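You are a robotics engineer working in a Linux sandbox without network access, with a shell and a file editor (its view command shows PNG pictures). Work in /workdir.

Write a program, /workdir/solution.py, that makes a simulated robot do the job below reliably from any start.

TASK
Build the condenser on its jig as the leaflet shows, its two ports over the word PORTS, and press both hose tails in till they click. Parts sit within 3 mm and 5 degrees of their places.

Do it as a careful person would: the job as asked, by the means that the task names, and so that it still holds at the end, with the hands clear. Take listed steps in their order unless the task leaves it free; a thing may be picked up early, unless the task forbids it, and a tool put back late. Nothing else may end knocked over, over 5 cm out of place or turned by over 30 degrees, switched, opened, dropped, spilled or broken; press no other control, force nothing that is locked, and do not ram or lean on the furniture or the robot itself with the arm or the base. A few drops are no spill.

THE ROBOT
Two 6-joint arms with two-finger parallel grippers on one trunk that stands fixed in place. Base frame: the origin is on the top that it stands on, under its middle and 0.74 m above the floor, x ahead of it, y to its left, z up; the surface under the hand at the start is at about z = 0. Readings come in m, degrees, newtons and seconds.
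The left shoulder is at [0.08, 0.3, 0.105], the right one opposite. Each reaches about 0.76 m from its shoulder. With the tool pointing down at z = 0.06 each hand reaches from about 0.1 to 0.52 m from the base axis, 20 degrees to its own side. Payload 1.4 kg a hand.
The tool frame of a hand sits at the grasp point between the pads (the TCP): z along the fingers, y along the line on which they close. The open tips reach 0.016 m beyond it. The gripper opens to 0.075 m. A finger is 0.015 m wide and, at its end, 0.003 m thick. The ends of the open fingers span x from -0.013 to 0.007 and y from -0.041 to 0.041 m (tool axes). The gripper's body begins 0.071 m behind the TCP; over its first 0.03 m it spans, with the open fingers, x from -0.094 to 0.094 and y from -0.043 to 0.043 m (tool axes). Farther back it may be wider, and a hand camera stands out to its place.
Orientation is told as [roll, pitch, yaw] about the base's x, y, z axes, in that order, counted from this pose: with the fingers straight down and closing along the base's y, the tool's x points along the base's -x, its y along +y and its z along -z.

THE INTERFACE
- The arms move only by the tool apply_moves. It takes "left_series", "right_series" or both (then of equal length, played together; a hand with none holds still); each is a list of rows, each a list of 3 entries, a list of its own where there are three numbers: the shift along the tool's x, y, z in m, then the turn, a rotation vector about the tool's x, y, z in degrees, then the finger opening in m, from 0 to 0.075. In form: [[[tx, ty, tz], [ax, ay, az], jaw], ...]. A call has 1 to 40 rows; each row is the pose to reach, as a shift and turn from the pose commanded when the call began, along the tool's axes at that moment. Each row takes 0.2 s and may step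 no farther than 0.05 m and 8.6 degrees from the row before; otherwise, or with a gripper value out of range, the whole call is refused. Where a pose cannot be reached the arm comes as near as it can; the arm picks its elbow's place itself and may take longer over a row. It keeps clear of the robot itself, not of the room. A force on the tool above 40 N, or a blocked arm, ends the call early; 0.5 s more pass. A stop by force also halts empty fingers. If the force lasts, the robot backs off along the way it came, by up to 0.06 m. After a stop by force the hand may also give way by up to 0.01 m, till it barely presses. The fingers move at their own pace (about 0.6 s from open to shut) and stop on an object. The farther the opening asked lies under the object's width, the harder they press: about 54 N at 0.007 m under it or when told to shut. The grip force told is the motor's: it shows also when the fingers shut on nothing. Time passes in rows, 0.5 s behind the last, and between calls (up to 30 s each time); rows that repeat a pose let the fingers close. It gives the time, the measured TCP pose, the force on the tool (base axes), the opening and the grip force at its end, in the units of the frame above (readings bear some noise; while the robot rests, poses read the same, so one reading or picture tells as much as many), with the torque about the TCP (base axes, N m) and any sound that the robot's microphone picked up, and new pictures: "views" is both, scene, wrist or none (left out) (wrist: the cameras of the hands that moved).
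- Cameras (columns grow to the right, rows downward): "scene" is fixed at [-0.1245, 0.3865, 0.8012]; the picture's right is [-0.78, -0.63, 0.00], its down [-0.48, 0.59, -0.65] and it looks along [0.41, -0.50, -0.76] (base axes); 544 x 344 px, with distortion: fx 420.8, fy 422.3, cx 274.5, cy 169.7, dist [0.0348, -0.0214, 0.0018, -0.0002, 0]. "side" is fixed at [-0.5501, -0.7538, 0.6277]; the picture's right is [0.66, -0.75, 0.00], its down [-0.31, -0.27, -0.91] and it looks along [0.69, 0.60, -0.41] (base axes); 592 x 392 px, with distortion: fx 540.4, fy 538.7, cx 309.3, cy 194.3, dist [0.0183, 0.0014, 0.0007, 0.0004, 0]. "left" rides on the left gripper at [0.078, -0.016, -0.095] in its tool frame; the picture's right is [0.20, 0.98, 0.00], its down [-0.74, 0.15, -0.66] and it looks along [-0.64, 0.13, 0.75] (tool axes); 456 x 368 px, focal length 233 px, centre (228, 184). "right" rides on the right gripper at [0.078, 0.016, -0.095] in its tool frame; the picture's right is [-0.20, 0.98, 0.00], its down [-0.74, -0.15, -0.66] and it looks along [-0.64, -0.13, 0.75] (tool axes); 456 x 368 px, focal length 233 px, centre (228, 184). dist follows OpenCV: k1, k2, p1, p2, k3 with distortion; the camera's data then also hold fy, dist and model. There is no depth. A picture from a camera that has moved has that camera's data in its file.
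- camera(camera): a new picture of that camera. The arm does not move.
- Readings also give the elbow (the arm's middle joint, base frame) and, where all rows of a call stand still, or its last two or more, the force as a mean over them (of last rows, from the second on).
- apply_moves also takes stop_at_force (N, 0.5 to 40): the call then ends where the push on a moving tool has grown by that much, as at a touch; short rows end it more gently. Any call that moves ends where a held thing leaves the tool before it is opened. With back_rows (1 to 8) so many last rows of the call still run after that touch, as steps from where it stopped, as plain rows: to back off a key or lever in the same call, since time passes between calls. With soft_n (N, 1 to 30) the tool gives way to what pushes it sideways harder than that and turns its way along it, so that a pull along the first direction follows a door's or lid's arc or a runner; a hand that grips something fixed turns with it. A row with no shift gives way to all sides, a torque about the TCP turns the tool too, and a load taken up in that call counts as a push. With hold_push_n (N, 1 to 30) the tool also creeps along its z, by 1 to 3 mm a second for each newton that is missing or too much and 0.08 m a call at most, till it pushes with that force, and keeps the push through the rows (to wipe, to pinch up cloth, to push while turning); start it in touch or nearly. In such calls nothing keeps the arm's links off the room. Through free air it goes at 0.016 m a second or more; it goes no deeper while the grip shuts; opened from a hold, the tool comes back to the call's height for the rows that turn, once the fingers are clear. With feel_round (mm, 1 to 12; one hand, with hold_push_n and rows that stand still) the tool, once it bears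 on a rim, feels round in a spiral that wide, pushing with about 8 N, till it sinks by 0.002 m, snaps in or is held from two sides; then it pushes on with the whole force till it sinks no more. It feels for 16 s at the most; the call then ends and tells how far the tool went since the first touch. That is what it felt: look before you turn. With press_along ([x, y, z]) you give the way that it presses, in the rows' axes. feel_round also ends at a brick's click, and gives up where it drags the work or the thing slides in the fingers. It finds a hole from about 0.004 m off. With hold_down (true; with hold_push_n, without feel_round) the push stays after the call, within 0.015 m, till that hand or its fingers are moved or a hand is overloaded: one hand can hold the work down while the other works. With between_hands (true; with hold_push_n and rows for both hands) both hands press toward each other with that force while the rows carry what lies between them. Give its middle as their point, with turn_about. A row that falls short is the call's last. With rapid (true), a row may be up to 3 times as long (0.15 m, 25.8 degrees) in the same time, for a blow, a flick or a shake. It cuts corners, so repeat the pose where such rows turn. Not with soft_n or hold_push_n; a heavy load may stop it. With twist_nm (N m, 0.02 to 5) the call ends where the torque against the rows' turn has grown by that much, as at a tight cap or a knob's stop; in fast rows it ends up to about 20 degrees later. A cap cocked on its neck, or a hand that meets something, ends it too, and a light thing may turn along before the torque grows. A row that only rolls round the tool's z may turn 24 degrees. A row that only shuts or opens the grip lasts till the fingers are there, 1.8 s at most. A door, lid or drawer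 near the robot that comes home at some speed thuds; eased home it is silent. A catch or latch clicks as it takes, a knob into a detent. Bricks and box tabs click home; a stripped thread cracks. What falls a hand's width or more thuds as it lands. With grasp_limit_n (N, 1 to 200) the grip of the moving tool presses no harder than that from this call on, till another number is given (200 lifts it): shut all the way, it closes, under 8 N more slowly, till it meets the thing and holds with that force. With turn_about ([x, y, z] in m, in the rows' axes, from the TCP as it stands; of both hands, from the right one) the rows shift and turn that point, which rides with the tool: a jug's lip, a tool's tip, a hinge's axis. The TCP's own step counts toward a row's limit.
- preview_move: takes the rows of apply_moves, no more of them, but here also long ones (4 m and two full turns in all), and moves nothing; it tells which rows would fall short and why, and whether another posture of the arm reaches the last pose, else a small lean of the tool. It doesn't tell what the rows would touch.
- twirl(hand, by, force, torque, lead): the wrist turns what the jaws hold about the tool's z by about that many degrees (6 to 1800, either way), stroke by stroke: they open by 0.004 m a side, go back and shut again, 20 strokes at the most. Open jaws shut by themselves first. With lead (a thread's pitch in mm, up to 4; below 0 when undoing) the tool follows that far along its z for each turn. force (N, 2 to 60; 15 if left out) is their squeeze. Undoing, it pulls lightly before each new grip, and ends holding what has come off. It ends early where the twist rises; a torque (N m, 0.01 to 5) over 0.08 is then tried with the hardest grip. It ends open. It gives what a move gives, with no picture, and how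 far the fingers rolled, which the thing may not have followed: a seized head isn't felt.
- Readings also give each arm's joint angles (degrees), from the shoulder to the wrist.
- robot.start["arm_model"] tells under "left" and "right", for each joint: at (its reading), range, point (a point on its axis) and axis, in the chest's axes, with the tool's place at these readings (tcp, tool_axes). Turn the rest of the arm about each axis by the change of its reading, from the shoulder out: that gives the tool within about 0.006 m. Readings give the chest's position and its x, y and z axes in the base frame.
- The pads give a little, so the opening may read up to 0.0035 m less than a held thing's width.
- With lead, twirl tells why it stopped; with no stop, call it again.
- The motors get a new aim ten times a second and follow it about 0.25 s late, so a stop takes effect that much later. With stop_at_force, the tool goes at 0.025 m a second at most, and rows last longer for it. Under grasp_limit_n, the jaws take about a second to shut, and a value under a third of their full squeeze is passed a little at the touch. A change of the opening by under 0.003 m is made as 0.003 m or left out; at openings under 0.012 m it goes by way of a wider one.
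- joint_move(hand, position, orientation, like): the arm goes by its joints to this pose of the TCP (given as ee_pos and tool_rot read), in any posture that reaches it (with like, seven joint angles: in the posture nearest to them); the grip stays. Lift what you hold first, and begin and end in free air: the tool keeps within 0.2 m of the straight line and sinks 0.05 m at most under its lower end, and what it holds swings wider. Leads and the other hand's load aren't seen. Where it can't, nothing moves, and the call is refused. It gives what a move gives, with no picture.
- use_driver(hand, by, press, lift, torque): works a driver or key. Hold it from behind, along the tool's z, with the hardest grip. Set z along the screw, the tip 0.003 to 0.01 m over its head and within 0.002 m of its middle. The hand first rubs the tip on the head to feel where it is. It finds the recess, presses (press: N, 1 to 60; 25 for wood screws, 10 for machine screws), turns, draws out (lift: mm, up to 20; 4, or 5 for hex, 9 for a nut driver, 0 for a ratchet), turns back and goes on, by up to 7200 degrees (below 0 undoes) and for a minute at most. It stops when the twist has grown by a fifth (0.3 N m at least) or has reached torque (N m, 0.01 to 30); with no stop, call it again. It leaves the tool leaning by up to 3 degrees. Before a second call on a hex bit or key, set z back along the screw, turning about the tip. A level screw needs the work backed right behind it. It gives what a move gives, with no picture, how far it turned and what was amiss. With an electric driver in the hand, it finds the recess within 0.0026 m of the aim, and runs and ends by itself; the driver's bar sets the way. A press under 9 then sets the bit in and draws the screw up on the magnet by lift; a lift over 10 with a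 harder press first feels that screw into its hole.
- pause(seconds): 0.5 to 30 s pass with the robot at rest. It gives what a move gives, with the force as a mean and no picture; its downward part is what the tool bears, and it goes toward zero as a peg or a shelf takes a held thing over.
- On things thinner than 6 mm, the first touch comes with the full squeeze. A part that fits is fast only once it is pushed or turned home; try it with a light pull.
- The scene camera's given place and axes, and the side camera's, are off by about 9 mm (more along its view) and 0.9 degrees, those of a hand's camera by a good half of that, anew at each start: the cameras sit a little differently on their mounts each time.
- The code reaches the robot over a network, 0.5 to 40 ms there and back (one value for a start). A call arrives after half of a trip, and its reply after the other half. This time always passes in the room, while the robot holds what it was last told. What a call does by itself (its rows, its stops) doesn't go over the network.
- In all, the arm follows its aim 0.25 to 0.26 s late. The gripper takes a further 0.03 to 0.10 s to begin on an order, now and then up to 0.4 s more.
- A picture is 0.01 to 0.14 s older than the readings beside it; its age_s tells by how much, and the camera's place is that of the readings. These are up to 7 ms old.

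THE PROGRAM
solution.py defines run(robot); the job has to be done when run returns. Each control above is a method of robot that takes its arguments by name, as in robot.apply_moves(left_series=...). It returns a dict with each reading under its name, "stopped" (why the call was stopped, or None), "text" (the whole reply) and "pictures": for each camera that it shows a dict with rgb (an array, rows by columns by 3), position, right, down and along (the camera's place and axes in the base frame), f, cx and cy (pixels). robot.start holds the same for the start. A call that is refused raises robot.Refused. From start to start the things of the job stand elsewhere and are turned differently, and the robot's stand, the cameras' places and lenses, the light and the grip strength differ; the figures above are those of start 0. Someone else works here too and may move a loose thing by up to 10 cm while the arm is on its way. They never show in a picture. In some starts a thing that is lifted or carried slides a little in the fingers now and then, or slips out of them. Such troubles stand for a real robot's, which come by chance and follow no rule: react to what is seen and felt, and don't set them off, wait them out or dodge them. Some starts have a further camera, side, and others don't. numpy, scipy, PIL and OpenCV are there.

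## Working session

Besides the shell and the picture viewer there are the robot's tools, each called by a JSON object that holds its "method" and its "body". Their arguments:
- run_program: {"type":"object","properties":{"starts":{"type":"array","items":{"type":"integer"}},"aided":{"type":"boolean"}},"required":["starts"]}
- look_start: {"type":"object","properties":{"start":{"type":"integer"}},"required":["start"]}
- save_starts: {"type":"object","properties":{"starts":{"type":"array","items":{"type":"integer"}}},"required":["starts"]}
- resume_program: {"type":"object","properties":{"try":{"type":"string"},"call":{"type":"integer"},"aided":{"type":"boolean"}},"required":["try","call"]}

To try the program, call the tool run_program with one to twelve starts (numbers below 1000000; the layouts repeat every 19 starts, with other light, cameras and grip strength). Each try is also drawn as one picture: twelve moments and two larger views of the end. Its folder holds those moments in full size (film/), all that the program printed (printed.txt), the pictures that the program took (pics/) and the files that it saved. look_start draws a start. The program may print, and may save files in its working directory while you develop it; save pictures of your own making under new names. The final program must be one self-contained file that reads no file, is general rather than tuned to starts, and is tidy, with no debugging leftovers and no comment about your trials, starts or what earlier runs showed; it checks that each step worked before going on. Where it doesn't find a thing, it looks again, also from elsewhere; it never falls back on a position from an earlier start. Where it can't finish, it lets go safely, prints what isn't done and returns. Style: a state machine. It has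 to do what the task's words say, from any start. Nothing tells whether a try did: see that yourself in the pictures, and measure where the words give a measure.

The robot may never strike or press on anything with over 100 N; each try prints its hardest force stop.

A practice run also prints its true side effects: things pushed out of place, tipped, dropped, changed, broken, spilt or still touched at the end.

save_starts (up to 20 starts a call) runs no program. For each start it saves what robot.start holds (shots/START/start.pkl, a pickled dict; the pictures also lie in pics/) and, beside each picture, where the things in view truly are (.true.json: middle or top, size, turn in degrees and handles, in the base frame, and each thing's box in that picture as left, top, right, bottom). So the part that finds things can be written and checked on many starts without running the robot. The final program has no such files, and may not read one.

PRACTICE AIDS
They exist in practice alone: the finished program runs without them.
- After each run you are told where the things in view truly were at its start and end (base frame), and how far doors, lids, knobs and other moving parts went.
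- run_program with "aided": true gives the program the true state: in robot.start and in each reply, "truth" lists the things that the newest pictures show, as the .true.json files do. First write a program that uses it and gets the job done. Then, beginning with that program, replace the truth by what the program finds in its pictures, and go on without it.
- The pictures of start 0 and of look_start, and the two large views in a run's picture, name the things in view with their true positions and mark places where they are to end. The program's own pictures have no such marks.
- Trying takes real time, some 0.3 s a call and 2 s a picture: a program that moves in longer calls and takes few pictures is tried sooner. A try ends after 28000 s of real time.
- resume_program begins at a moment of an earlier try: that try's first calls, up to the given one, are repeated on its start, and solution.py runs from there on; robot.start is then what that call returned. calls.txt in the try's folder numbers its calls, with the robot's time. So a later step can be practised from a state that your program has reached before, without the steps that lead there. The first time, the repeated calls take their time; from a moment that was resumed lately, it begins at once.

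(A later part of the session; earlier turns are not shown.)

```bash
cd /workdir && cat src/p9_job.py
```

```text
# ----------------------------------------------------------------- the job

# Postures in which a hand stays over all that may stand on the table, and sees it from all sides.
SURVEY = np.array([
    [46, 28, 47, 73, 76, -57], [23, 14, 88, 82, 134, -103], [39, -3, 112, 14, 84, -97],
    [-7, -50, 128, 60, 67, -95], [-30, -30, 115, 81, 84, -104], [-40, -13, 102, 83, 71, -85],
    [-33, -14, 110, 82, 114, -85], [-18, 17, 63, 81, 78, -73], [49, -47, 116, 75, 79, 3],
    [30, -15, 127, 10, 136, 102], [97, -47, 118, 80, 108, 105], [29, 31, 44, 82, 45, 111]]) * DEG
# Where the leaflet may stand, till it is found.
FAR_SIDE = Body("far side", [Block([(x, y, z) for x, z in ((0.42, 0), (0.5, 0.28), (0.8, 0.28), (0.8, 0))
                                    for y in (-0.5, 0.3)])])
JITTER = np.array([3, 1, 1, 1, 3, 4]) * DEG
KIT = {"leaflet": 1, "board": 1, "jacket": 1, "cone": 1, "collar": 2, "tail": 2, "jig": 1, "tube": 4}


def note(*words):
    pass


class Job:
    """The state machine.  Each state is a method that returns the next one."""

    def __init__(self, robot):
        self.arms = [Arm(robot, side) for side in ("right", "left")]
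        self.arms[0].other, self.arms[1].other = self.arms[1], self.arms[0]
        self.room = Room(self.arms)
        self.room.things = [FAR_SIDE]
        self.jig, self.seats, self.way, self.views, self.surveys, self.troubles = None, [], None, None, 0, 0

    def step(self, state):
        try:
            return state()
        except Trouble as trouble:
            note("** trouble:", trouble)
            self.troubles += 1
            return self.recover if self.troubles < 6 else None

    # What is known.

    @property
    def seated(self):
        return [seat.body for seat in self.seats if seat.body]

    def loose(self, kind):
        return [thing for thing in self.room.things if thing.kind == kind and thing not in self.seated]

    def park(self, arm):
        self.room.go(arm, PARK)

    # States.

    def wake(self):
        for arm in self.arms:
            arm.sweep(arm.q - 12 * DEG * np.eye(6)[1])
            arm.jaw = 0.0
            arm.sweep(PARK)
        return self.survey

    def survey(self):
        """Takes pictures of the table from all round; when it is done again, from other places."""
        room, self.views = self.room, []
        room.cruise = HIGH_CRUISE
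        for arm in self.arms:
            arm.jaw = 0.0
            self.park(arm)
        for arm in self.arms:
            for q in SURVEY + room.chance.normal(size=SURVEY.shape) * JITTER * min(self.surveys, 2):
                found = room.clearances(arm, q[None], 0.0, mate=arm.other.q)[0]
                if not self.surveys or arm.chain.slack(q) > 2 * DEG and found.min() > MARGIN and found[0] > 0.14:
                    room.go(arm, q)
                    self.views.append(arm.look())
            self.park(arm)
        self.surveys += 1
        return self.study

    def study(self):
        """Finds what is not yet built in; the first time, it also calibrates the arms."""
        room, views = self.room, self.views
        if self.seats:
            rig, things = Strays(views, 0.5), [self.jig] + self.seated
            adjust(rig)
        else:
            rig, things = Calibration(self.arms, views), []
        chart, fixed = Map(views), list(things)
        for kind, count in KIT.items():
            count -= sum(thing.kind == kind for thing in things)
            if count > 0:
                things += find(kind, count, chart, views, room.pole + room.feet + things)
            if kind == "board" and things and things[-1].kind == kind:
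                things += on_pegs(things[-1], views, things)
        note("found", [thing.kind for thing in things])
        kinds = [thing.kind for thing in things]
        if "jig" not in kinds or "leaflet" not in kinds:
            raise Trouble("the jig or the leaflet is not found")
        loose = [thing for thing in things if thing not in fixed and thing.kind not in ("leaflet", "peg")]
        for reach in (8, 4):
            fit = Fit(rig, {thing: freedom([2 * MM, 2 * MM, 0], [0, 0, 2 * DEG]) for thing in loose}, fixed, things)
            fit.sight(reach)
            fit.refine([4, 3, 2, 2, 1.5, 1, 1, 1, 0.7, 0.7, 0.5, 0.5][-reach - 4:])
        pinpoint(things[kinds.index("leaflet")], views, things)
        note("found", [(thing.kind, round(fit.support(thing)[0], 2)) for thing in loose])
        room.things, room.cruise, self.views = things, CRUISE, None
        self.jig = things[kinds.index("jig")]
        self.seats = self.seats or seats_on(self.jig)
        return self.choose

    def choose(self):
        seat = next((seat for seat in self.seats if not seat.body), None)
        if seat is None:
            return self.finish
        found = ways(self.room, self.loose(seat.kind), seat)
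        found = found or ways(self.room, self.loose(seat.kind), seat, direct=False)
        if not found:
            raise Trouble(f"no way to bring {seat.name} in")
        self.way = found[0]
        note(seat.name, self.way.arm.side, self.way.grasp.name, round(self.way.cost, 1), self.way.direct)
        return self.reach

    def spot(self, shift, reach):
        """Measures the part that is to be taken anew."""
        arm, body = self.way.arm, self.way.body
        before = body.frame
        fit = Fit(Steady([arm.look()]), {body: freedom([shift, shift, 2 * MM], [0.3 * DEG, 0.3 * DEG, shift / 0.06])},
                  scene=self.room.things).run(reach)
        note("  seen", np.round(fit.support(body), 2), offset(body.frame, before) / np.repeat([MM, DEG], 3))
        share, count = fit.support(body)
        if share < 0.27 and count > 20:
            raise Trouble(f"the {body.kind} is not where it was")
        return body.frame @ self.way.tool

    def reach(self):
        way, room = self.way, self.room
        arm, opening = way.arm, way.grasp.opening
        self.park(arm.other)
        if room.clearances(arm, arm.q[None], opening).min() < MARGIN:
            self.park(arm)
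        arm.jaw = opening
        before = backed(way.body.frame @ way.tool)[-1]
        above = shifted(before, 45 * MM * EZ)
        if np.isfinite(strain(room, arm, above[None, None], opening)[0]):
            room.go(arm, arm.solve(above))
            before = backed(self.spot(4 * MM, 12))[-1]
        room.go(arm, arm.solve(before))
        tool = self.spot(3 * MM, 14)
        arm.settle(backed(tool, mm(40))[0], 2 * MM)
        arm.settle(tool, 1.5 * MM)
        tool = self.spot(1.5 * MM, 8)
        if np.linalg.norm(offset(tool, arm.tool)[:3]) > 1.5 * MM:
            arm.settle(tool, 1.5 * MM)
        return self.take

    def take(self):
        way = self.way
        arm, body = way.arm, way.body
        arm.grip(0)
        note("  width", arm.width / MM)
        if abs(arm.width - way.grasp.width + 1.5 * MM) > 4 * MM:
            raise Trouble(f"the {body.kind} is not in the fingers")
        arm.load = body.at(inverse(arm.tool) @ body.frame)
        arm.load.frame[1, 3] -= (inverse(arm.tool) @ body.frame @ way.tool)[1, 3]
        self.room.things.remove(body)
        arm.glide(shifted(arm.tool, LIFT[-1] * EZ), 0.008)
        return self.bring if way.direct else self.put_down

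    def put_down(self):
        """Sets the held part on the table, where it can be taken in a better way."""
        way, room = self.way, self.room
        arm = way.arm
        self.measure([arm.look()], [], 1 * MM, 0.7 * DEG)
        places = resting_places(room, arm, shifted(way.body.frame, way.body.place * (-1, -1, 0)))
        if not places:
            raise Trouble(f"there is no room to put the {way.body.kind} down")
        onward = ways(room, places, way.seat)
        body = onward[0].body if onward else places[0]
        note("  put down", body.place, [round(way.cost, 1) for way in onward[:3]])
        tool = body.frame @ inverse(arm.load.frame)
        room.go(arm, arm.solve(lifted(tool[None])[0, -1]))
        arm.settle(shifted(tool, 8 * MM * EZ), 2 * MM)
        arm.glide(tool, 2 * MM)
        self.let_go(body.at(arm.tool @ arm.load.frame))
        return self.choose

    def let_go(self, body):
        arm = self.way.arm
        arm.grip(arm.width + RELEASE)
        arm.load = None
        self.room.things.append(body)
        self.room.withdraw(arm)

    def bring(self):
        way = self.way
        arm, seat = way.arm, way.seat
        self.measure([arm.look()], [], 1 * MM, 0.7 * DEG)
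        tools = spin(AZIMUTHS[::PERIODS[seat.kind]]) @ inverse(arm.load.frame)
        costs, falls = placing(self.room, arm, seat, tools, way.grasp.width, [])
        if costs.min() == np.inf:
            return self.put_down
        tool, way.fall = tools[costs.argmin()], falls[costs.argmin()]
        note("  place", round(costs.min(), 1), "fall", way.fall)
        self.room.go(arm, arm.solve(seat.above(seat.entry + HOVER) @ tool))
        return self.insert

    def watch(self, high, low):
        """Brings the free hand's camera to where it sees the part's leading end between two
        heights over its seat, from the side and across the working camera's line of sight."""
        arm, seat = self.way.arm, self.way.seat
        axis, skin = seat.frame[:3, 2], part(seat.kind).skin()
        points = carry(seat.above(np.array([high, low])), skin[skin[:, 2] < skin[:, 2].min() + 25 * MM][::5])
        points = np.concatenate(points)
        tools = arm.tool[None]
        if arm.load:
            tools = self.tool_for(seat.nearest(self.held(), np.array([low, high, self.way.fall, seat.entry + HOVER])))
        own = unit(np.cross(axis, carry(tools[0], arm.mount[:3, 3]) - points.mean(0)))
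        blockers = [arm.hand().at(tools[0])] + [thing for thing in self.room.things
                                                if thing not in self.seated + [self.jig, self.way.body]]
        arm.other.jaw = 0.0
        for q in lookouts(self.room, arm.other, points, np.r_[arm.solve(tools), [arm.q]], blockers,
                          lambda sight: 1.5 * np.abs(sight @ own) - 1.5 * np.abs(sight @ axis))[:4]:
            try:
                return self.room.go(arm.other, q)
            except Trouble as trouble:
                note("  ", trouble)
        raise Trouble("the seat cannot be watched")

    def measure(self, views, marks, shift, tilt):
        """Fits the held part in the views, the holding hand's first; returns it as it stands."""
        arm, host = self.way.arm, self.way.seat.host
        held = arm.load.at(views[0].tool @ arm.load.frame)
        if marks:
            for view in views:
                steady = Fit(Strays([view], 1.5), {}, marks, self.room.things + [held])
                steady.sight(8)
                steady.search(np.arange(6), 8)
                steady.refine([1.5, 1, 0.8])
            held.frame = views[0].tool @ arm.load.frame
        tool = views[0].tool
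        in_fingers = freedom([shift, 0.7 * MM, shift], [tilt / 4, tilt, tilt / 4], tool[:3, :3])
        loose = {held: about(in_fingers, held.place - tool[:3, 3])}
        if host and marks:
            loose[host.body] = freedom(0.3 * MM, [0.3 * DEG, 0.3 * DEG, 2 * DEG])
        fit = Fit(Strays(views), loose, [body for body in marks if body not in loose], self.room.things, {held: views[0]})
        fit.run(14)
        before, arm.load = arm.load, held.at(inverse(views[0].tool) @ held.frame)
        note("  held", [np.round(fit.support(held, view), 2) for view in views],
             [np.round(fit.support(body)[0], 2) for body in marks],
             offset(arm.load.frame, before.frame) / np.repeat([MM, DEG], 3),
             offset(host.body.frame, host.plan) / np.repeat([MM, DEG], 3) if host else "")
        return held

    def sight(self, shift=1 * MM, tilt=1.5 * DEG):
        """Measures the held part against its seat with both cameras."""
        way = self.way
        arm, seat = way.arm, way.seat
        held = self.measure([arm.look(), arm.other.look()], [self.jig] + self.seated, shift, tilt)
        way.correction = held.frame @ inverse(arm.tool @ arm.load.frame)
        note("  miss", self.miss() / np.repeat([MM, DEG], 3))

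    def held(self):
        return self.way.correction @ self.way.arm.tool @ self.way.arm.load.frame

    def height(self):
        return self.way.seat.height(self.held())

    def miss(self):
        """How the held part is shifted and turned from its place, in the seat's axes."""
        back = inverse(self.way.seat.frame)
        return offset(back @ self.held(), back @ self.way.seat.nearest(self.held(), 0.0))

    def tool_for(self, frames):
        """The tool's poses that bring the held part to these frames."""
        return inverse(self.way.correction) @ frames @ inverse(self.way.arm.load.frame)

    def line_up(self, height):
        """Brings the held part to a height over its seat, till both cameras see it there."""
        way = self.way
        for _ in range(4):
            way.arm.settle(self.tool_for(way.seat.nearest(self.held(), height)))
            before = self.held()
            self.sight()
            change = offset(self.held(), before)
            if np.linalg.norm(change[:3]) < 1 * MM and np.linalg.norm(change[3:]) < 1 * DEG:
                break

    def stir(self, heights, radii, twist=0.0):
        """Lowers the held part through some heights while it circles, so that it finds its way in."""
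        way = self.way
        phase = np.arange(len(heights)) * 2 * np.pi / 7.3 + self.room.chance.uniform(0, 2 * np.pi)
        circles = pose(np.c_[radii * np.cos(phase), radii * np.sin(phase), heights])
        frames = way.seat.nearest(self.held(), 0.0) @ circles @ spin(twist * radii / radii.max() * np.sin(0.62 * phase))
        way.arm.follow(self.tool_for(frames))
        note("  stir", heights[-1] / MM, radii.max() / MM, "->", self.miss() / np.repeat([MM, DEG], 3), way.arm.force)

    def thread(self, gate):
        """Gets the held part past a rim."""
        twist = (1 < PERIODS[self.way.seat.kind] < 36) * 1 * DEG / MM
        for radius in mm(1, 2.5, 3, 3.5, 4.5):
            self.line_up(gate + 4 * MM)
            rows = np.arange(20 if radius < 2 * MM else 40)
            share = rows / rows[-1]
            self.stir(gate + np.interp(share, [0, 0.15, 0.7, 1], mm(3, -1, -4, -7)),
                      np.interp(share, [0, 0.15, 0.7, 1], [0, 0.2 * radius, radius, 0]), twist * radius)
            if self.height() < gate - 3.5 * MM:
                return
        raise Trouble(f"{self.way.seat.name} does not go in")

    def lower(self, height):
        """Lowers the held part along what guides it, a little at a time."""
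        for _ in range(20):
            before = self.height()
            if before < height + 1.5 * MM:
                return True
            self.stir(np.linspace(before, max(before - 12 * MM, height - 1 * MM), 9)[1:], mm(0.6, 1, 1, 1, 1, 1, 0.6, 0))
            if self.height() > before - 1 * MM:
                return False

    def insert(self):
        way = self.way
        seat = way.seat
        way.correction = np.eye(4)
        self.watch(seat.entry + HOVER, seat.gates[0] - 10 * MM)
        self.sight(2 * MM, 3 * DEG)
        self.line_up(seat.entry + 8 * MM)
        for gate in seat.gates:
            if self.height() > gate + 12 * MM:
                self.lower(gate + 6 * MM)
                self.watch(gate + 6 * MM, gate - 10 * MM)
            if self.height() > gate - 3.5 * MM:
                self.thread(gate)
        if seat.host:
            return self.press
        if not self.lower(way.fall):
            self.sight()
            if not self.lower(way.fall) and self.height() > max(seat.gates[-1] - 20 * MM, 3 * MM):
                raise Trouble(f"{seat.name} does not go down")
        return self.release

    def planned(self):
        """The held part's pose in its seat, with the seat where it ought to be."""
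        seat = self.way.seat
        return seat.plan @ inverse(seat.frame) @ seat.nearest(self.held(), 0.0)

    def press(self):
        """Presses a hose tail straight in, harder and harder, till it clicks."""
        arm, seat = self.way.arm, self.way.seat
        arm.clicked = False
        self.lower(1 * MM)
        tool = self.tool_for(self.planned())
        for force in np.arange(6, 39, 3):
            played = arm.push(tool, -force * seat.plan[:3, 2], seat.plan[:3, 3])
            note("  push", force, arm.force, self.miss() / np.repeat([MM, DEG], 3), arm.clicked)
            if arm.clicked or not played:
                break
        arm.push(tool, np.zeros(3), seat.plan[:3, 3])
        if not arm.clicked:
            raise Trouble(f"{seat.name} does not click")
        return self.straighten

    def straighten(self):
        """Turns the jacket by its hose tail till the ports are right over their word."""
        arm, seat = self.way.arm, self.way.seat
        across = np.cross(EZ, seat.plan[:3, 2])
        for _ in range(5):
            self.sight()
            aside = (self.held()[:3, 3] - seat.plan[:3, 3]) @ across
            note("  aside", aside / MM)
            if abs(aside) < 0.6 * MM:
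                break
            centre = pose(seat.host.plan[:3, 3])
            arm.glide(centre @ spin(-aside / (47 * MM)) @ inverse(centre) @ arm.tool, 1 * MM)
        return self.release

    def release(self):
        way = self.way
        way.body.frame = way.seat.nearest(self.held(), 0.0)
        self.let_go(way.body)
        return self.verify

    def verify(self):
        way = self.way
        arm, seat, body = way.arm, way.seat, way.body
        home = body.frame
        self.watch(way.fall, 0.0)
        fit = Fit(Strays([arm.look(), arm.other.look()], 1.5), {body: freedom(2 * MM, 1 * DEG)},
                  [self.jig] + self.seated, self.room.things).run(12)
        note("  seated", np.round(fit.support(body), 2), offset(body.frame, home) / np.repeat([MM, DEG], 3))
        body.frame, seat.body = home, body
        return self.choose

    def recover(self):
        for arm in self.arms:
            if arm.load and arm.width > 4 * MM:
                return None
            arm.load = None
            self.room.withdraw(arm)
        return self.survey

    def finish(self):
        for arm in self.arms:
            self.park(arm)


def run(robot):
    job = Job(robot)
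    state = job.wake
    while state:
        state = state()
```

{"method": "resume_program", "body": {"try": "025_start0", "call": 487}}

```text
start 0: the program ran to its end; ended at 1320 s after 212 calls; force stops 0; side effects: none; picture: runs/026_start0/film.png
truly, at the start (base frame, m): vapour tube middle [0.326, 0.166, 0.076], turned -77.0 degrees; vapour tube middle [0.337, 0.119, 0.076], turned -77.0 degrees; vapour tube middle [0.348, 0.072, 0.076], turned -77.0 degrees; vapour tube middle [0.359, 0.026, 0.076], turned -77.0 degrees; drilled collar middle [0.373, -0.068, 0.016], turned 119.0 degrees; drilled collar middle [0.098, 0.101, 0.016], turned -172.0 degrees; water jacket middle [0.286, -0.241, 0.053], turned -86.0 degrees; copper cone middle [0.106, -0.096, 0.033], turned 105.0 degrees; brass hose tail middle [0.154, -0.169, 0.01], turned 27.0 degrees; brass hose tail middle [0.165, -0.301, 0.01], turned -33.0 degrees; peg board middle [0.342, 0.096, 0.021], turned -77.0 degrees; leaflet middle [0.551, -0.027, 0.133], turned -90.0 degrees
truly, at the end (base frame, m): vapour tube middle [0.23, -0.04, 0.082], turned -11.0 degrees; vapour tube middle [0.251, -0.04, 0.082], turned -83.0 degrees; vapour tube middle [0.23, -0.06, 0.082], turned -79.0 degrees; drilled collar middle [0.241, -0.05, 0.137], turned 0.0 degrees; drilled collar middle [0.241, -0.05, 0.028], turned 0.0 degrees; water jacket middle [0.231, -0.05, 0.082], turned -90.0 degrees; copper cone middle [0.241, -0.05, 0.171], turned 104.0 degrees; brass hose tail middle [0.182, -0.05, 0.057], turned 90.0 degrees; brass hose tail middle [0.182, -0.05, 0.107], turned 90.0 degrees; peg board middle [0.342, 0.095, 0.021], turned -76.0 degrees; leaflet middle [0.551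, -0.027, 0.133], turned -90.0 degrees
calls 699 seated 10 wall 699
```

```bash
cd /workdir && cat src/p0_head.py src/p1_solids.py src/p2_parts.py
```

```text
"""Builds the tube condenser on its jig with two arms and their hand cameras.

The readings of the arms are off by degrees, so the program first calibrates
both arms against the room with their own cameras.  Every part is then found by
its colour, measured by fitting its outline, gripped, and aligned with its seat
while both hand cameras watch.  A state machine runs the steps of the leaflet,
checks each one and goes back where one fails.
"""
import itertools
from functools import cached_property

import cv2
import numpy as np
from scipy import ndimage, sparse
from scipy.linalg import block_diag
from scipy.sparse.csgraph import connected_components, dijkstra
from scipy.spatial import ConvexHull, cKDTree
from scipy.spatial.transform import Rotation

MM = 0.001
DEG = np.pi / 180
EX, EY, EZ = np.eye(3)


class Trouble(Exception):
    """A step did not work; the state machine decides how to go on."""


# ---------------------------------------------------------------- geometry

def unit(v):
    return v / np.maximum(np.linalg.norm(v, axis=-1, keepdims=True), 1e-12)


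def wrap(angle, period=2 * np.pi):
    return (angle + period / 2) % period - period / 2


def turn(vector):
    """Rotation matrices for rotation vectors."""
    vector = np.asarray(vector, float)
    return Rotation.from_rotvec(vector.reshape(-1, 3)).as_matrix().reshape(vector.shape + (3,))


def pose(place=(0, 0, 0), axes=np.eye(3)):
    place, axes = np.asarray(place, float), np.asarray(axes, float)
    out = np.zeros(np.broadcast_shapes(place.shape[:-1], axes.shape[:-2]) + (4, 4))
    out[..., :3, :3], out[..., :3, 3], out[..., 3, 3] = axes, place, 1
    return out


def spin(angle, axis=EZ):
    return pose(axes=turn(np.multiply.outer(angle, axis)))


def inverse(frame):
    axes = np.swapaxes(frame[..., :3, :3], -1, -2)
    return pose(-(axes @ frame[..., :3, 3:])[..., 0], axes)


def carry(frame, points):
    """Points given in a frame, told in the frame's parent."""
    return points @ np.swapaxes(frame[..., :3, :3], -1, -2) + (
        frame[..., None, :3, 3] if np.ndim(points) > 1 else frame[..., :3, 3])


def offset(frame, origin):
    """Shift and rotation vector (parent's axes) that take origin to frame."""
    return np.r_[frame[:3, 3] - origin[:3, 3],
                 Rotation.from_matrix(frame[:3, :3] @ origin[:3, :3].T).as_rotvec()]


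def nudged(frame, step):
    """The frame shifted and turned about its own origin, in its parent's axes."""
    step = np.asarray(step, float)
    return pose(frame[:3, 3] + step[..., :3], turn(step[..., 3:]) @ frame[:3, :3])


def shifted(frame, shift):
    return pose(shift) @ frame


def squared(axes):
    left, _, right = np.linalg.svd(axes)
    return left @ right


def heading(vector):
    return np.arctan2(vector[1], vector[0])


def angle_about(axis, start, end):
    return np.arctan2(np.cross(start, end) @ axis,
                      np.sum(start * end, -1) - (start @ axis) * (end @ axis))


def freedom(shift, tilt, axes=np.eye(3)):
    """Columns that span how far a body may be shifted and turned along some axes."""
    return np.kron(np.eye(2), axes) * np.r_[np.broadcast_to(shift, 3), np.broadcast_to(tilt, 3)]


def about(twists, lever):
    """The same twists, told at a point that lies a lever away."""
    return np.r_[twists[:3] + np.cross(twists[3:].T, lever).T, twists[3:]]


def pointing(azimuth, tilt, roll=0.0):
    """Tool pose that leans from straight down toward an azimuth.

    With a positive tilt the hand's camera is below the fingers, with a negative
    one it is above them and the fingers point the other way."""
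    return spin(azimuth) @ spin(np.pi - np.asarray(tilt), EY) @ spin(roll)


# ------------------------------------------------------------------ solids

SPACING = 9 * MM      # of the points that stand for a solid's skin


def ball_round(points):
    centre = (points.min(0) + points.max(0)) / 2
    return centre, np.linalg.norm(points - centre, axis=1).max() + 1 * MM


class Block:
    """A convex solid given by its corners."""

    def __init__(self, corners):
        self.corners = np.asarray(corners, float)
        self.ball = ball_round(self.corners)
        planes = ConvexHull(self.corners).equations
        self.planes = planes[np.unique(planes.round(5) + 0.0, axis=0, return_index=True)[1]]
        on = np.abs(self.corners @ self.planes[:, :3].T + self.planes[:, 3]) < 1e-6
        self.edges = [(a, b, np.flatnonzero(on[a] & on[b]))
                      for a, b in itertools.combinations(range(len(on)), 2)
                      if (on[a] & on[b]).sum() == 2]

    @classmethod
    def box(cls, xs, ys, zs):
        return cls(list(itertools.product(xs, ys, zs)))

    def gap(self, columns):
        """About how far outside it points lie; they come as columns."""
        return (self.planes[:, :3] @ columns + self.planes[:, 3:]).max(0)

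    @cached_property
    def skin(self):
        """Points along the edges."""
        ends = [(self.corners[a], self.corners[b]) for a, b, _ in self.edges]
        return np.concatenate([np.linspace(a, b, int(np.linalg.norm(b - a) / SPACING) + 2)
                               for a, b in ends])

    def filling(self):
        """Points throughout a block whose corners are ordered as those of a box."""
        points = self.corners.reshape(2, 2, 2, 3)
        for _ in range(3):
            count = int(np.linalg.norm(points[1] - points[0], axis=-1).max() / (1.5 * SPACING)) + 2
            points = np.linspace(points[0], points[1], count, axis=2)
        return points.reshape(-1, 3)

    def hit(self, eye, rays):
        """How far along each ray the solid is met."""
        slope = rays @ self.planes[:, :3].T
        reach = -(self.planes[:, :3] @ eye + self.planes[:, 3]) / np.where(slope == 0, 1e-12, slope)
        enter = np.where(slope < 0, reach, -np.inf).max(1)
        leave = np.where(slope >= 0, reach, np.inf).min(1)
        return np.where((enter <= leave) & (enter > 0), enter, np.inf)

    def outline(self, eye, spacing):
        """Points and tangents of the edges that face the eye."""
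        facing = self.planes[:, :3] @ eye + self.planes[:, 3] > 0
        return [stroke(self.corners[a], self.corners[b], spacing)
                for a, b, faces in self.edges if facing[faces].any()]


class Lathe:
    """A turned solid: a profile of (radius, height) pairs round the z of a frame.

    Its visible rims are the profile's points, unless others are named; holes
    are (x, y, radius) of bores through its flat faces."""

    def __init__(self, profile, frame=np.eye(4), rims=None, holes=()):
        self.profile = np.asarray(profile, float)
        self.frame, self.back, self.holes = frame, inverse(frame), holes
        self.rims = [(0, 0, r, z) for r, z in (profile if rims is None else rims) if r > 0]
        self.rims += [(x, y, r, z) for x, y, r in holes for z in np.unique(self.profile[:, 1])]
        hull = ConvexHull(np.r_[self.profile, self.profile * (-1, 1)])
        self.lines = hull.equations[hull.equations[:, 0] > -1e-6]
        levels, radii = np.array(sorted((z, r) for r, z in hull.points[hull.vertices] if r > 0)).T
        heights = np.linspace(levels[0], levels[-1], int(np.ptp(levels) / SPACING / 2) + 2)
        self.skin = carry(frame, np.concatenate([ring(0, 0, np.interp(z, levels, radii), z, SPACING)[0]
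                                                 for z in np.union1d(heights, levels)]))
        self.ball = ball_round(self.skin)

    def gap(self, columns):
        x, y, z = self.back[:3, :3] @ columns + self.back[:3, 3:]
        return (self.lines[:, :2] @ [np.sqrt(x * x + y * y), z] + self.lines[:, 2:]).max(0)

    def hit(self, eye, rays):
        eye, rays = carry(self.back, eye), rays @ self.frame[:3, :3]
        nearest = np.full(len(rays), np.inf)
        for (r0, z0), (r1, z1) in zip(self.profile, self.profile[1:]):
            if z0 == z1:
                reach = (z0 - eye[2]) / np.where(rays[:, 2] == 0, 1e-12, rays[:, 2])
                x, y = (eye[:2] + reach[:, None] * rays[:, :2]).T
                inside = np.abs(np.hypot(x, y) - (r0 + r1) / 2) <= abs(r1 - r0) / 2
                for hx, hy, radius in self.holes:
                    inside &= np.hypot(x - hx, y - hy) > radius
                found = [(reach, inside)]
            else:
                flare = (r1 - r0) / (z1 - z0)
                at_eye = r0 + flare * (eye[2] - z0)
                a = rays[:, 0] ** 2 + rays[:, 1] ** 2 - (flare * rays[:, 2]) ** 2 + 1e-14
                b = rays[:, :2] @ eye[:2] - at_eye * flare * rays[:, 2]
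                square = b * b - a * (eye[:2] @ eye[:2] - at_eye ** 2)
                root = np.sqrt(np.maximum(square, 0))
                found = [(reach, (square > 0) & (np.abs(eye[2] + reach * rays[:, 2] - (z0 + z1) / 2)
                                                 <= abs(z1 - z0) / 2))
                         for reach in ((-b - root) / a, (-b + root) / a)]
            for reach, inside in found:
                nearest = np.where(inside & (reach > 0), np.minimum(reach, nearest), nearest)
        return nearest

    def outline(self, eye, spacing):
        """Points and tangents of the rims and of the flanks' silhouettes."""
        eye = carry(self.back, eye)
        lines = [ring(*rim, spacing) for rim in self.rims]
        for (r0, z0), (r1, z1) in zip(self.profile, self.profile[1:]):
            if z1 > z0:
                cosine = (r0 + (r1 - r0) / (z1 - z0) * (eye[2] - z0)) / max(np.hypot(*eye[:2]), 1e-9)
                for angle in heading(eye) + np.array([-1, 1]) * np.arccos(cosine) if abs(cosine) < 1 else ():
                    out = np.array([np.cos(angle), np.sin(angle), 0])
                    lines.append(stroke(r0 * out + z0 * EZ, r1 * out + z1 * EZ, spacing))
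        return [(carry(self.frame, points), tangents @ self.frame[:3, :3].T) for points, tangents in lines]


def stroke(start, end, spacing):
    count = max(int(np.linalg.norm(end - start) / spacing), 1)
    along = (np.arange(count)[:, None] + 0.5) / count
    return start + along * (end - start), np.tile(unit(end - start), (count, 1))


def ring(x, y, radius, z, spacing):
    angle = np.linspace(0, 2 * np.pi, max(int(2 * np.pi * radius / spacing), 8), endpoint=False)
    cos, sin = np.cos(angle), np.sin(angle)
    return (np.c_[x + radius * cos, y + radius * sin, np.full(len(angle), z)],
            np.c_[-sin, cos, 0 * angle])


def pipe(outer, inner, low, high, frame=np.eye(4)):
    return Lathe([(inner, low), (outer, low), (outer, high), (inner, high), (inner, low)], frame,
                 rims=[(inner, low), (outer, low), (outer, high), (inner, high)])


class Body:
    """Solids that move together, with their pose in the base frame."""

    def __init__(self, kind, solids, frame=np.eye(4)):
        self.kind, self.solids, self.frame = kind, solids, frame

    def at(self, frame):
        return Body(self.kind, self.solids, frame)

    @property
    def place(self):
        return self.frame[:3, 3]

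    def gap(self, points):
        columns = self.frame[:3, :3].T @ (points - self.place).reshape(-1, 3).T
        return np.min([solid.gap(columns) for solid in self.solids], axis=0).reshape(points.shape[:-1])

    def skin(self):
        return carry(self.frame, np.concatenate([solid.skin for solid in self.solids]))

    def hit(self, eye, rays):
        eye, rays = carry(inverse(self.frame), eye), rays @ self.frame[:3, :3]
        nearest = np.full(len(rays), np.inf)
        for solid in self.solids:
            centre, radius = solid.ball
            near = np.flatnonzero((rays @ (centre - eye)) ** 2 > np.sum((centre - eye) ** 2) - radius ** 2)
            if len(near):
                nearest[near] = np.minimum(nearest[near], solid.hit(eye, rays[near]))
        return nearest

    def outline(self, eye, spacing):
        eye = carry(inverse(self.frame), eye)
        lines = [line for solid in self.solids for line in solid.outline(eye, spacing)]
        points, tangents = map(np.concatenate, zip(*lines))
        return carry(self.frame, points), tangents @ self.frame[:3, :3].T

# ------------------------------------------------------------------- parts

def mm(*values):
    return np.array(values, float) * MM


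CORNERS = np.array([(1, 1), (-1, 1), (-1, -1), (1, -1)])
PINS = CORNERS * 10.3 * MM
PEGS = mm(-72, -24, 24, 72)
PORTS = [pose(z * EZ) @ spin(90 * DEG, EY) for z in mm(28, 78)]
HEXAGON = [(11 * np.cos(a), 11 * np.sin(a), z) for a in np.arange(30, 360, 60) * DEG for z in (0, 14.2)]
LABEL = Block.box(mm(39.5, 55.5), mm(-30, 30), mm(11.4, 11.7))

# Things stand on their origin.  The jacket's ports and the jig's label lie along x.
# A hose tail's origin is at its shoulder, and z points to its barbed end.
MODELS = {
    "tube": [pipe(*mm(8, 7, 0, 120))],
    "collar": [pipe(*mm(29, 27.5, 0, 31)),
               Lathe(mm((0, 14), (27.5, 14), (27.5, 17), (0, 17)), rims=mm((27.4, 14), (27.4, 17)),
                     holes=[(x, y, 8.5 * MM) for x, y in PINS])],
    "jacket": [pipe(*mm(27, 25.3, 0, 106))] + [pipe(*mm(8.3, 7, 26, 47), port) for port in PORTS],
    "cone": [Lathe(mm((27, 0), (27, 22), (12, 48)), rims=mm((27, 0))),
             Lathe(mm((12, 48), (12, 66), (10.6, 66), (10.6, 48)), rims=mm((12, 66), (10.6, 66)))],
    "tail": [Block(mm(*HEXAGON)), Lathe(mm((0, -11.3), (6, -11.3), (6, 0))),
             Lathe(mm((5.9, 14.2), (5.9, 29.5), (5.2, 35.5), (0, 35.5)),
                   rims=mm((3.8, 35.5), (5.2, 35.5), (5.9, 14.2)))],
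    "board": [Block.box(mm(-100, 100), mm(-30, 30), mm(0, 16))],
    "peg": [Lathe(mm((6, 0), (6, 25), (0, 25)))],
    "jig": [Block.box(mm(-60, 60), mm(-65, 65), mm(0, 11.5)), LABEL] + [
        Lathe(mm((8, 12), (8, 22), (6.9, 22), (6.9, 74), (4.1, 82), (0, 82)), pose((x, y, 0)),
              rims=mm((8, 12), (8, 22), (4.1, 82))) for x, y in PINS],
    "leaflet": [Block([(x, y, z) for y in mm(-210, 210) for x, z in mm((-97, 0), (56, 265), (97, 0))])],
}
COLOURED = ("tube", "collar", "jacket", "cone", "tail", "board", "peg")
LYING = pose(mm(12, 0, 9.5)) @ spin(-90 * DEG, EY)


def part(kind, frame=np.eye(4)):
    return Body(kind, MODELS[kind], frame)
```

```bash
cd /workdir && cat src/p3_arm.py src/p4_room.py
```

```text
# -------------------------------------------------------------------- arms

JOINTS = [0, 1, 3, 4, 5, 6]
OPEN = 0.075
ROLL_AXIS = np.array([-0.044, 0, 0])      # a point on the wrist's roll axis, tool frame
# A finger's sections: height along the tool, its back edge, its thickness.
FINGER = np.array([(16, -4, 3), (0, -17, 6), (-20, -40, 13), (-35, -61, 20),
                   (-45, -95, 24), (-56, -95, 25)]) * MM
# Masses (kg) of the links beyond the shoulder, and how the joints give (rad per N m).
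LINK_MASSES = np.array([1.1, 0.7, 0.45, 0.4, 0.65])
JOINT_GIVE = np.array([0, 0.08, 0.05, 0.16, 0.62, 0.1]) * DEG
BASE_PLAY = 0.14 * DEG
# How far each joint lags behind its command: without load, and per N m.
LAG = np.array([0.33, 0.15, 0.15, 0.35, 0.38, 0.38]) * DEG
LAG_PER_LOAD = 0.1 * DEG
SOFTNESS = np.array([0.85, 0.95, 0.95, 5.2, 5.6, 7.5]) * DEG      # how far a command must lead for 1 N m


def hand_solids(opening):
    """The gripper without its camera, in the tool frame."""
    solids = [Block.box((-0.094, 0.005), (-0.043, 0.043), (-0.082, -0.066))]
    for side, rack in ((1, (-0.04, 0.005)), (-1, (-0.094, -0.048))):
        pad = side * opening / 2
        for sections in zip(FINGER, FINGER[1:]):
            solids.append(Block([(x, pad + side * y, z) for z, back, thick in sections
                                 for x in (back, 0.005) for y in (0, thick)]))
        solids.append(Block.box((-0.094, 0.005), (pad, pad + side * 0.025), (-0.066, -0.056)))
        solids.append(Block.box(rack, (pad, pad - side * 0.04), (-0.066, -0.056)))
    return solids


class Chain:
    """The ideal joints of one arm, as the start's arm model gives them."""

    def __init__(self, model, chest):
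        self.home = np.array(model["at"])[JOINTS] * DEG
        self.limits = np.array(model["range"])[JOINTS] * DEG
        self.points = np.array(model["point"])[JOINTS] + chest
        self.axes = unit(np.array(model["axis"])[JOINTS])
        self.home_tool = pose(model["tcp"] + chest, squared(np.array(model["tool_axes"]).T))
        self.wrist = self.points[5] + self.axes[5] * ((self.points[4] - self.points[5]) @ self.axes[5])

    def links(self, q):
        """How each link has moved from its place at the start: (..., 6, 4, 4)."""
        axes = turn((q - self.home)[..., None] * self.axes)
        moves = pose(self.points - (axes @ self.points[..., None])[..., 0], axes)
        for joint in range(1, 6):
            moves[..., joint, :, :] = moves[..., joint - 1, :, :] @ moves[..., joint, :, :]
        return moves

    def tool(self, q):
        return self.links(q)[..., 5, :, :] @ self.home_tool

    def hinges(self, q):
        """A point on each joint's axis, and the axis."""
        links = self.links(q)
        return ((links[..., :3, :3] @ self.points[..., None])[..., 0] + links[..., :3, 3],
                (links[..., :3, :3] @ self.axes[..., None])[..., 0])

    def solve(self, tool):
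        """Joint angles for tool poses; NaN too far out, or with the wrist over the foot."""
        upright, pitch, _, _, yaw, roll = self.axes
        foot, shoulder, elbow, knuckle = self.points[:4]
        move = tool @ inverse(self.home_tool)
        wrist = carry(move, self.wrist)
        swing = angle_about(upright, self.wrist - foot, wrist - foot)
        unswing = turn(-np.multiply.outer(swing, upright))
        axes = unswing @ move[..., :3, :3]
        wrist = foot + (unswing @ (wrist - foot)[..., None])[..., 0]
        lever = pitch @ np.cross(yaw, roll)
        side = np.arcsin(np.clip(axes @ roll @ pitch / lever, -1, 1)) - np.arctan(pitch @ roll / lever)
        sideways = turn(np.multiply.outer(side, yaw))
        dip = angle_about(pitch, sideways @ roll, axes @ roll)
        dipped = turn(np.multiply.outer(dip, pitch))
        twist = angle_about(roll, yaw, np.swapaxes(dipped @ sideways, -1, -2) @ axes @ yaw)
        reach = wrist - dipped @ (self.wrist - knuckle) - shoulder
        upper, fore = elbow - shoulder, knuckle - elbow
        cosine = (np.sum(reach ** 2, -1) - upper @ upper - fore @ fore) / (
            2 * np.linalg.norm(upper) * np.linalg.norm(fore))
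        fold = np.arccos(np.clip(cosine, -1, 1)) - angle_about(pitch, upper, fore)
        lift = angle_about(pitch, upper + turn(np.multiply.outer(fold, pitch)) @ fore, reach)
        q = wrap(self.home + np.stack([swing, lift, fold, dip - lift - fold, side, twist], -1))
        steady = np.hypot(*np.moveaxis(wrist - foot, -1, 0)[:2]) > 0.045
        return np.where(((np.abs(cosine) < 1) & steady)[..., None], q, np.nan)

    def outreach(self, q):
        """How far the wrist stands out in front of the foot's axis."""
        return carry(self.links(q * (np.arange(6) > 0))[..., 5, :, :], self.wrist)[..., 0] - self.points[0, 0]

    def slack(self, q):
        """Distance to the nearest joint limit."""
        return np.nan_to_num(np.minimum(q - self.limits[:, 0], self.limits[:, 1] - q).min(-1), nan=-1)

    def weight(self, q):
        """Torque of the arm's own weight on each joint."""
        points, axes = self.hinges(q)
        hand = carry(self.tool(q), np.array([-0.035, 0, -0.09]))
        centres = np.stack([points[..., 1:3, :].mean(-2), points[..., 2:4, :].mean(-2),
                            points[..., 4, :], points[..., 5, :], hand], -2)
        moments = np.cross(centres[..., None, :, :] - points[..., None, :], -9.81 * EZ)
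        borne = LINK_MASSES * (np.arange(1, 6) >= np.arange(6)[:, None])
        return np.sum(np.sum(moments * borne[..., None], -2) * axes, -1)


class Arm:
    """One arm: where it truly is, what room it takes, and how it is driven.

    Joint angles q are always as the motors read them; poses are true ones."""

    def __init__(self, robot, side):
        self.robot, self.side = robot, side
        self.chain = Chain(robot.start["arm_model"][side], np.array(robot.start["chest position"]))
        self.base, self.zero, self.give, self.play = np.eye(4), np.zeros(6), JOINT_GIVE.copy(), 0.0
        self.q, self.clicked = self.chain.home.copy(), False
        self.note(robot.start)
        self.command, self.jaw, self.load = self.q.copy(), OPEN, None
        self.told_mount = inverse(self.chain.tool(self.q)) @ told_pose(robot.start["pictures"][side])
        self.mount = self.told_mount.copy()
        self.shapes, self.other = {}, None

    # Where it is.

    def note(self, reply):
        def told(name):
            return reply[f"{self.side}_{name}"]
        axes = Rotation.from_euler("xyz", told("tool_rot"), degrees=True).as_matrix()
        q = self.chain.solve(pose(told("ee_pos"), axes @ np.diag([-1.0, 1, -1])))
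        coarse = np.array(told("joint angles"))[JOINTS] * DEG
        q = q if np.all(np.abs(q - coarse) < 0.5 * DEG) else coarse
        self.play = np.clip(self.play - (q[0] - self.q[0]), -BASE_PLAY, BASE_PLAY)
        self.q, self.width, self.force = q, told("grip_width"), np.array(told("force"))
        self.reply = reply
        self.clicked |= any(sound in reply["text"] for sound in ("snap", "click"))

    def bent(self, q):
        return q + self.zero + self.give * self.chain.weight(q)

    def true_joints(self):
        return self.bent(self.q) + self.play * np.eye(6)[0]

    @property
    def tool(self):
        return self.base @ self.chain.tool(self.true_joints())

    def solve(self, tool):
        """Readings that put the tool truly at these poses; NaN out of reach."""
        q = self.chain.solve(inverse(self.base) @ tool)
        guess = np.nan_to_num(q) - self.zero
        return q - (self.bent(guess) - guess)

    # What room it takes.

    def shape(self, opening):
        """The hand's solids and points on them, in the tool frame."""
        key = round(opening * 500)
        if key not in self.shapes:
            solids = hand_solids(key / 500)
            lens = self.told_mount
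            cube = Block.box((-0.013, 0.013), (-0.013, 0.013), (-0.024, 0.0))
            stalk = np.linspace(ROLL_AXIS - 0.103 * EZ, lens[:3, 3] - 0.01 * lens[:3, 2], 18)
            skin = np.concatenate([solid.filling() for solid in solids]
                                  + [carry(lens, cube.filling()), stalk + 5 * MM * EZ])
            skin = skin[np.unique((skin / (5 * MM)).round(), axis=0, return_index=True)[1]]
            tips = [solid.skin for solid in solids if solid.corners[:, 2].max() > -1 * MM]
            self.shapes[key] = solids, np.concatenate([skin] + tips)
        return self.shapes[key]

    def hand(self):
        return Body("hand", self.shape(self.width)[0], self.tool)

    def balls(self, q):
        """Centres (..., n, 3) and radii of spheres that cover the arm up to the gripper."""
        q = self.bent(q)
        points, axes = self.chain.hinges(q)
        shoulder, elbow, knuckle, motor = np.moveaxis(points[..., 1:5, :], -2, 0)
        tool = self.chain.tool(q)
        wrist = carry(self.chain.links(q)[..., 5, :, :], self.chain.wrist)
        bend = elbow + 0.05 * np.cross(unit(knuckle - elbow), axes[..., 2, :])
        balls = [(shoulder + k / 4 * (elbow - shoulder), 0.05) for k in range(5)]
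        balls += [(bend + k / 5 * (knuckle - bend), 0.045) for k in range(6)]
        balls += [(wrist + 0.065 * unit(motor - wrist), 0.042), (wrist, 0.04)]
        balls += [(carry(tool, ROLL_AXIS + z * EZ), 0.035) for z in (-0.13, -0.1)]
        centres, radii = zip(*balls)
        return carry(self.base, np.stack(centres, -2)), np.array(radii)

    def cloud(self, q, opening, load):
        """Points (..., n, 3) on the hand and its load (a body in the tool frame)."""
        skin = self.shape(opening)[1]
        if load is not None:
            skin = np.concatenate([skin, load.skin()])
        return carry(self.base @ self.chain.tool(self.bent(q)), skin)

    # How it is driven.

    def drive(self, waypoints, **options):
        """Commands these joint angles, one a row; tells whether all were played."""
        for first in range(0, len(waypoints), 40):
            batch = np.asarray(waypoints[first:first + 40])
            steps = inverse(self.chain.tool(self.command)) @ self.chain.tool(batch)
            turns = Rotation.from_matrix(steps[:, :3, :3]).as_rotvec(degrees=True)
            rows = [[step[:3, 3].tolist(), vector.tolist(), self.jaw] for step, vector in zip(steps, turns)]
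            self.note(self.robot.apply_moves(**{self.side + "_series": rows}, **options))
            if self.reply["stopped"] or "hand out of reach" in self.reply["text"]:
                self.command = self.q.copy()
                return False
            self.command = batch[-1].copy()
        return True

    def sweep(self, goal):
        """Goes by the joints, easing in and out."""
        tools = self.chain.tool(np.linspace(self.command, goal, 21))
        steps = np.array([offset(b, a) for a, b in zip(tools, tools[1:])])
        rows = 20 * max(np.linalg.norm(steps[:, :3], axis=1).max() / 0.027,
                        np.linalg.norm(steps[:, 3:], axis=1).max() / (5 * DEG))
        ease = (1 - np.cos(np.linspace(0, np.pi, int(rows) + 3)[1:, None])) / 2
        if not self.drive(self.command + ease * (goal - self.command)):
            raise Trouble(f"the {self.side} arm was stopped on its way")

    def follow(self, tools, **options):
        """Takes the tool through poses, one a row; the command leads by the joints' lag.

        Returns how far the joints end up from their goal."""
        way = self.solve(tools)
        if self.chain.slack(way).min() < 0.3 * DEG:
            raise Trouble(f"the {self.side} arm cannot reach")
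        lag = LAG + LAG_PER_LOAD * np.abs(self.chain.weight(self.q))
        lead, command = np.clip(self.command - self.q, -lag, lag), []
        for goal, move in zip(way, np.diff(way, axis=0, prepend=[self.q])):
            lead = lead + np.minimum(np.abs(move) / (0.15 * DEG), 1) * (np.sign(move) * lag - lead)
            command.append(goal + lead)
        low, high = self.chain.limits.T
        if not self.drive(np.clip(command, low + 0.3 * DEG, high - 0.3 * DEG), **options):
            raise Trouble(f"the {self.side} arm was stopped")
        return self.q + self.play * np.eye(6)[0] - way[-1]

    def glide(self, tool, pace=0.01):
        """Goes straight to a pose through free air, and learns by how much its commands miss."""
        step = offset(tool, self.tool)
        rows = int(max(np.linalg.norm(step[:3]) / pace, np.linalg.norm(step[3:]) / (4 * DEG))) + 2
        miss = self.follow(nudged(self.tool, np.linspace(0, 1, rows + 1)[1:, None] * step))
        self.command = self.command + 0.5 * np.clip(miss, -1 * DEG, 1 * DEG)

    def settle(self, tool, near=1.2 * MM):
        """Glides to a pose, and again while it is not near enough."""
        for _ in range(4):
            self.glide(tool)
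            if np.linalg.norm(offset(tool, self.tool)[:3]) < near:
                break

    def push(self, tool, force, point):
        """Holds a pose and pushes from there with a force that acts at a point."""
        goal = self.solve(tool)
        points, axes = self.chain.hinges(self.bent(goal))
        torques = np.cross(axes @ self.base[:3, :3].T, point - carry(self.base, points)) @ force
        low, high = self.chain.limits.T
        command = np.clip(goal + SOFTNESS * torques, low + 0.3 * DEG, high - 0.3 * DEG)
        rows = int(np.abs(command - self.command).max() / (3 * DEG)) + 2
        return self.drive(np.r_[np.linspace(self.command, command, rows)[1:], [command] * 3])

    def grip(self, opening, **options):
        self.jaw = float(np.clip(opening, 0, OPEN))
        self.drive([self.command] * 5, **options)

    def look(self):
        """A picture taken at rest."""
        self.drive([self.command], views="wrist")
        return View(self, self.reply["pictures"][self.side])


def told_pose(picture):
    return pose(picture["position"], squared(np.c_[picture["right"], picture["down"], picture["along"]]))



# -------------------------------------------------------- room and routes

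LEVERS = np.array([0.45, 0.45, 0.4, 0.25, 0.2, 0.13])     # m that the hand goes per rad
PARK = np.array([0, -3, 83, 70, 90, 0]) * DEG
MARGIN = 0.025
CRUISE, HIGH_CRUISE = 0.11, 0.16      # the second while it is not known where things stand
FAR_WALL = 0.72
FOOT = [Lathe(mm((0, 0), (55, 0), (55, 120), (0, 120))), Block.box(mm(-38, 38), mm(-103, 103), mm(0, 8))]


def travel(a, b):
    return np.linalg.norm((a - b) * LEVERS, axis=-1)


def post(x, y, radius, height):
    return Body("post", [Lathe([(0, 0), (radius, 0), (radius, height), (0, height)])],
                pose((x, y, 0)))


def gaps(bodies, points):
    """For each cloud of points, its distance from each body; rough where that is large."""
    found = np.stack([body.gap(points[:, ::23]).min(1) for body in bodies], 1)
    for k, body in enumerate(bodies):
        near = found[:, k] < 0.07
        if near.any():
            found[near, k] = body.gap(points[near]).min(1)
    return found


def apart(points, centres, radii):
    """Distance of each point from the nearest sphere."""
    squares = (np.sum(points ** 2, -1)[..., None, :] + np.sum(centres ** 2, -1)[..., None]
               - 2 * centres @ np.swapaxes(points, -1, -2))
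    return (np.sqrt(np.maximum(squares, 0)) - radii[:, None]).min(-2)


class Room:
    """What stands about, and ways for the arms between it."""

    def __init__(self, arms):
        self.arms, self.things = arms, []
        self.pole = [post(-0.02, 0, 0.065, 0.05), post(-0.02, 0, 0.035, 0.9)]
        self.cruise = CRUISE      # on their way, the hands stay above this height
        self.chance = np.random.default_rng(0)

    @property
    def feet(self):
        return [Body("foot", FOOT, arm.base @ pose(arm.chain.points[0] * (1, 1, 0))) for arm in self.arms]

    def clearances(self, arm, q, opening, load=None, ignore=(), mate=None):
        """For each q, how far an arm with its hand and load is from the table (first)
        and from each other thing.  The other arm counts where its q is given."""
        cloud = arm.cloud(q, opening, load)
        centres, radii = arm.balls(q)
        bodies = self.pole + [thing for thing in self.things if thing not in ignore]
        found = [cloud[..., 2], (centres[..., 2] - radii)[:, 1:], FAR_WALL - cloud[..., 0],
                 apart(cloud[:, ::7], centres[:, :5], radii[:5]), arm.chain.outreach(q)[:, None] - 0.02]
        if mate is not None:
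            other = arm.other
            its_cloud = other.cloud(mate, other.width, other.load).reshape(-1, 3)
            its_centres, its_radii = other.balls(np.atleast_2d(mate))
            its_balls = its_centres.reshape(-1, 3), np.tile(its_radii, len(its_centres))
            near = [apart(cloud[:, ::3], *its_balls), apart(centres, *its_balls) - radii,
                    apart(its_cloud[::3], centres, radii),
                    cKDTree(its_cloud).query(cloud[:, ::2], distance_upper_bound=0.08)[0]]
            found.append(np.concatenate(near, 1) - 0.015)
        by_arm = [(body.gap(centres) - radii)[:, 1:].min(1) for body in bodies]
        return np.c_[np.stack([gap.min(1) for gap in found], 1), gaps(self.feet, cloud),
                     np.minimum(gaps(bodies, cloud), np.transpose(by_arm))]

    def route(self, arm, goal):
        """Joint angles to go through to the goal: the shortest free way in a random map.

        The way may be as tight as its ends while it is near them; where none is
        found, the margin is cut down."""
        ends = np.array([arm.q, goal])

        def clearances(q):
            found = self.clearances(arm, q, max(arm.jaw, arm.width), arm.load, mate=arm.other.q)
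            return np.c_[found, found[:, 0] - self.cruise + MARGIN]

        def free(q, care):
            eased = at_ends - 2 * MM / care + 0.15 * care ** 2 * travel(q[:, None], ends)[..., None]
            return np.all(clearances(q) >= np.minimum(eased.min(1), care * MARGIN), axis=1)

        def passable(a, b, care):
            way = np.linspace(a, b, int(travel(a, b) / 0.012) + 3)[1:-1]
            return free(way[len(way) // 6::len(way) // 3 + 1], care).all() and free(way, care).all()

        at_ends = clearances(ends)
        tools = arm.base @ arm.chain.tool(arm.bent(ends))
        steps = np.outer(mm(30, 60, 100, 150), EZ)[:, None]
        exits = np.r_[arm.solve(pose(steps) @ tools), arm.solve(tools @ pose(-steps)), [[PARK, PARK]]].reshape(-1, 6)
        for care, spread in ((1, 0.15), (0.8, 0.35), (0.65, 0.15), (0.55, 0.6), (0.45, 0.25)):
            if passable(*ends, care):
                return ends[1:]
            share = np.clip(self.chance.uniform(-0.4, 1.4, (150, 1)), 0, 1)
            nodes = ends[0] + share * (ends[1] - ends[0])
            nodes += self.chance.normal(size=nodes.shape) * self.chance.uniform(0.2, 1, share.shape) * spread
            nodes[:, 1] -= self.chance.uniform(0, 2 * spread, len(nodes))
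            nodes = np.r_[exits, nodes]
            nodes = nodes[arm.chain.slack(nodes) > 3 * DEG]
            nodes = np.r_[ends, nodes[free(nodes, care)]]
            cost, good = travel(nodes[:, None], nodes) + 0.05, set()
            for _ in range(100):
                before = dijkstra(cost, indices=1, return_predecessors=True)[1]
                if before[0] < 0:
                    break
                path = [0]
                while path[-1] != 1:
                    path.append(before[path[-1]])
                for leg in zip(path, path[1:]):
                    if leg not in good and not passable(*nodes[list(leg)], care):
                        cost[leg] = cost[leg[::-1]] = 0
                        break
                    good.add(leg)
                else:
                    note("  route", care, len(path))
                    return nodes[path[1:]]
        raise Trouble(f"the {arm.side} arm has no free way")

    def withdraw(self, arm):
        """Draws a hand straight out of a tight place, by the way that leaves most room."""
        tool, lengths = arm.tool, np.arange(0, 0.16, 0.008)
        directions = np.r_[BALL[BALL[:, 2] >= 0], tool[:3, :3].T, -tool[:3, :3].T]
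        tools = pose(directions[:, None] * lengths[:, None]) @ tool
        q = arm.solve(tools)
        able = np.logical_and.accumulate(arm.chain.slack(q) > 1 * DEG, axis=1)
        able[:, 0] = True
        found = self.clearances(arm, q[able], max(arm.jaw, arm.width), arm.load, mate=arm.other.q)
        room, squeeze = np.zeros(able.shape), np.full(able.shape, np.inf)
        room[able] = np.minimum(found.min(1), MARGIN)
        squeeze[able] = np.maximum(np.minimum(found[0], 8 * MM) - found, 0).max(1)
        score = room - 3 * np.maximum.accumulate(squeeze, axis=1) - 0.04 * lengths
        best = np.unravel_index(score.argmax(), score.shape)
        note("  withdraw", directions[best[0]], lengths[best[1]] / MM, room[best] / MM)
        if best[1]:
            arm.glide(tools[best])

    def go(self, arm, goal):
        if travel(arm.q, goal) > 0.01:
            for q in self.route(arm, goal):
                arm.sweep(q)


def vantages(arm, point, distances):
    """Joint angles from which a hand's camera has a point in the open part of its picture."""
    grid = np.meshgrid(np.arange(-180, 180, 15) * DEG, np.arange(5, 90, 10) * DEG,
                       np.arange(-100, 101, 25) * DEG, distances, [-0.45, 0, 0.45])
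    azimuth, tilt, roll, distance, aside = (values.ravel() for values in grid)
    sight = pointing(azimuth, tilt, roll + 90 * DEG)
    eye = sight @ spin(-aside, EY) @ spin(-0.4 + 0.3 * np.abs(aside), EX)
    eye[:, :3, 3] = point - distance[:, None] * sight[:, :3, 2]
    q = arm.solve(eye @ inverse(arm.mount))
    good = arm.chain.slack(q) > 3 * DEG
    return q[good], eye[good]
```

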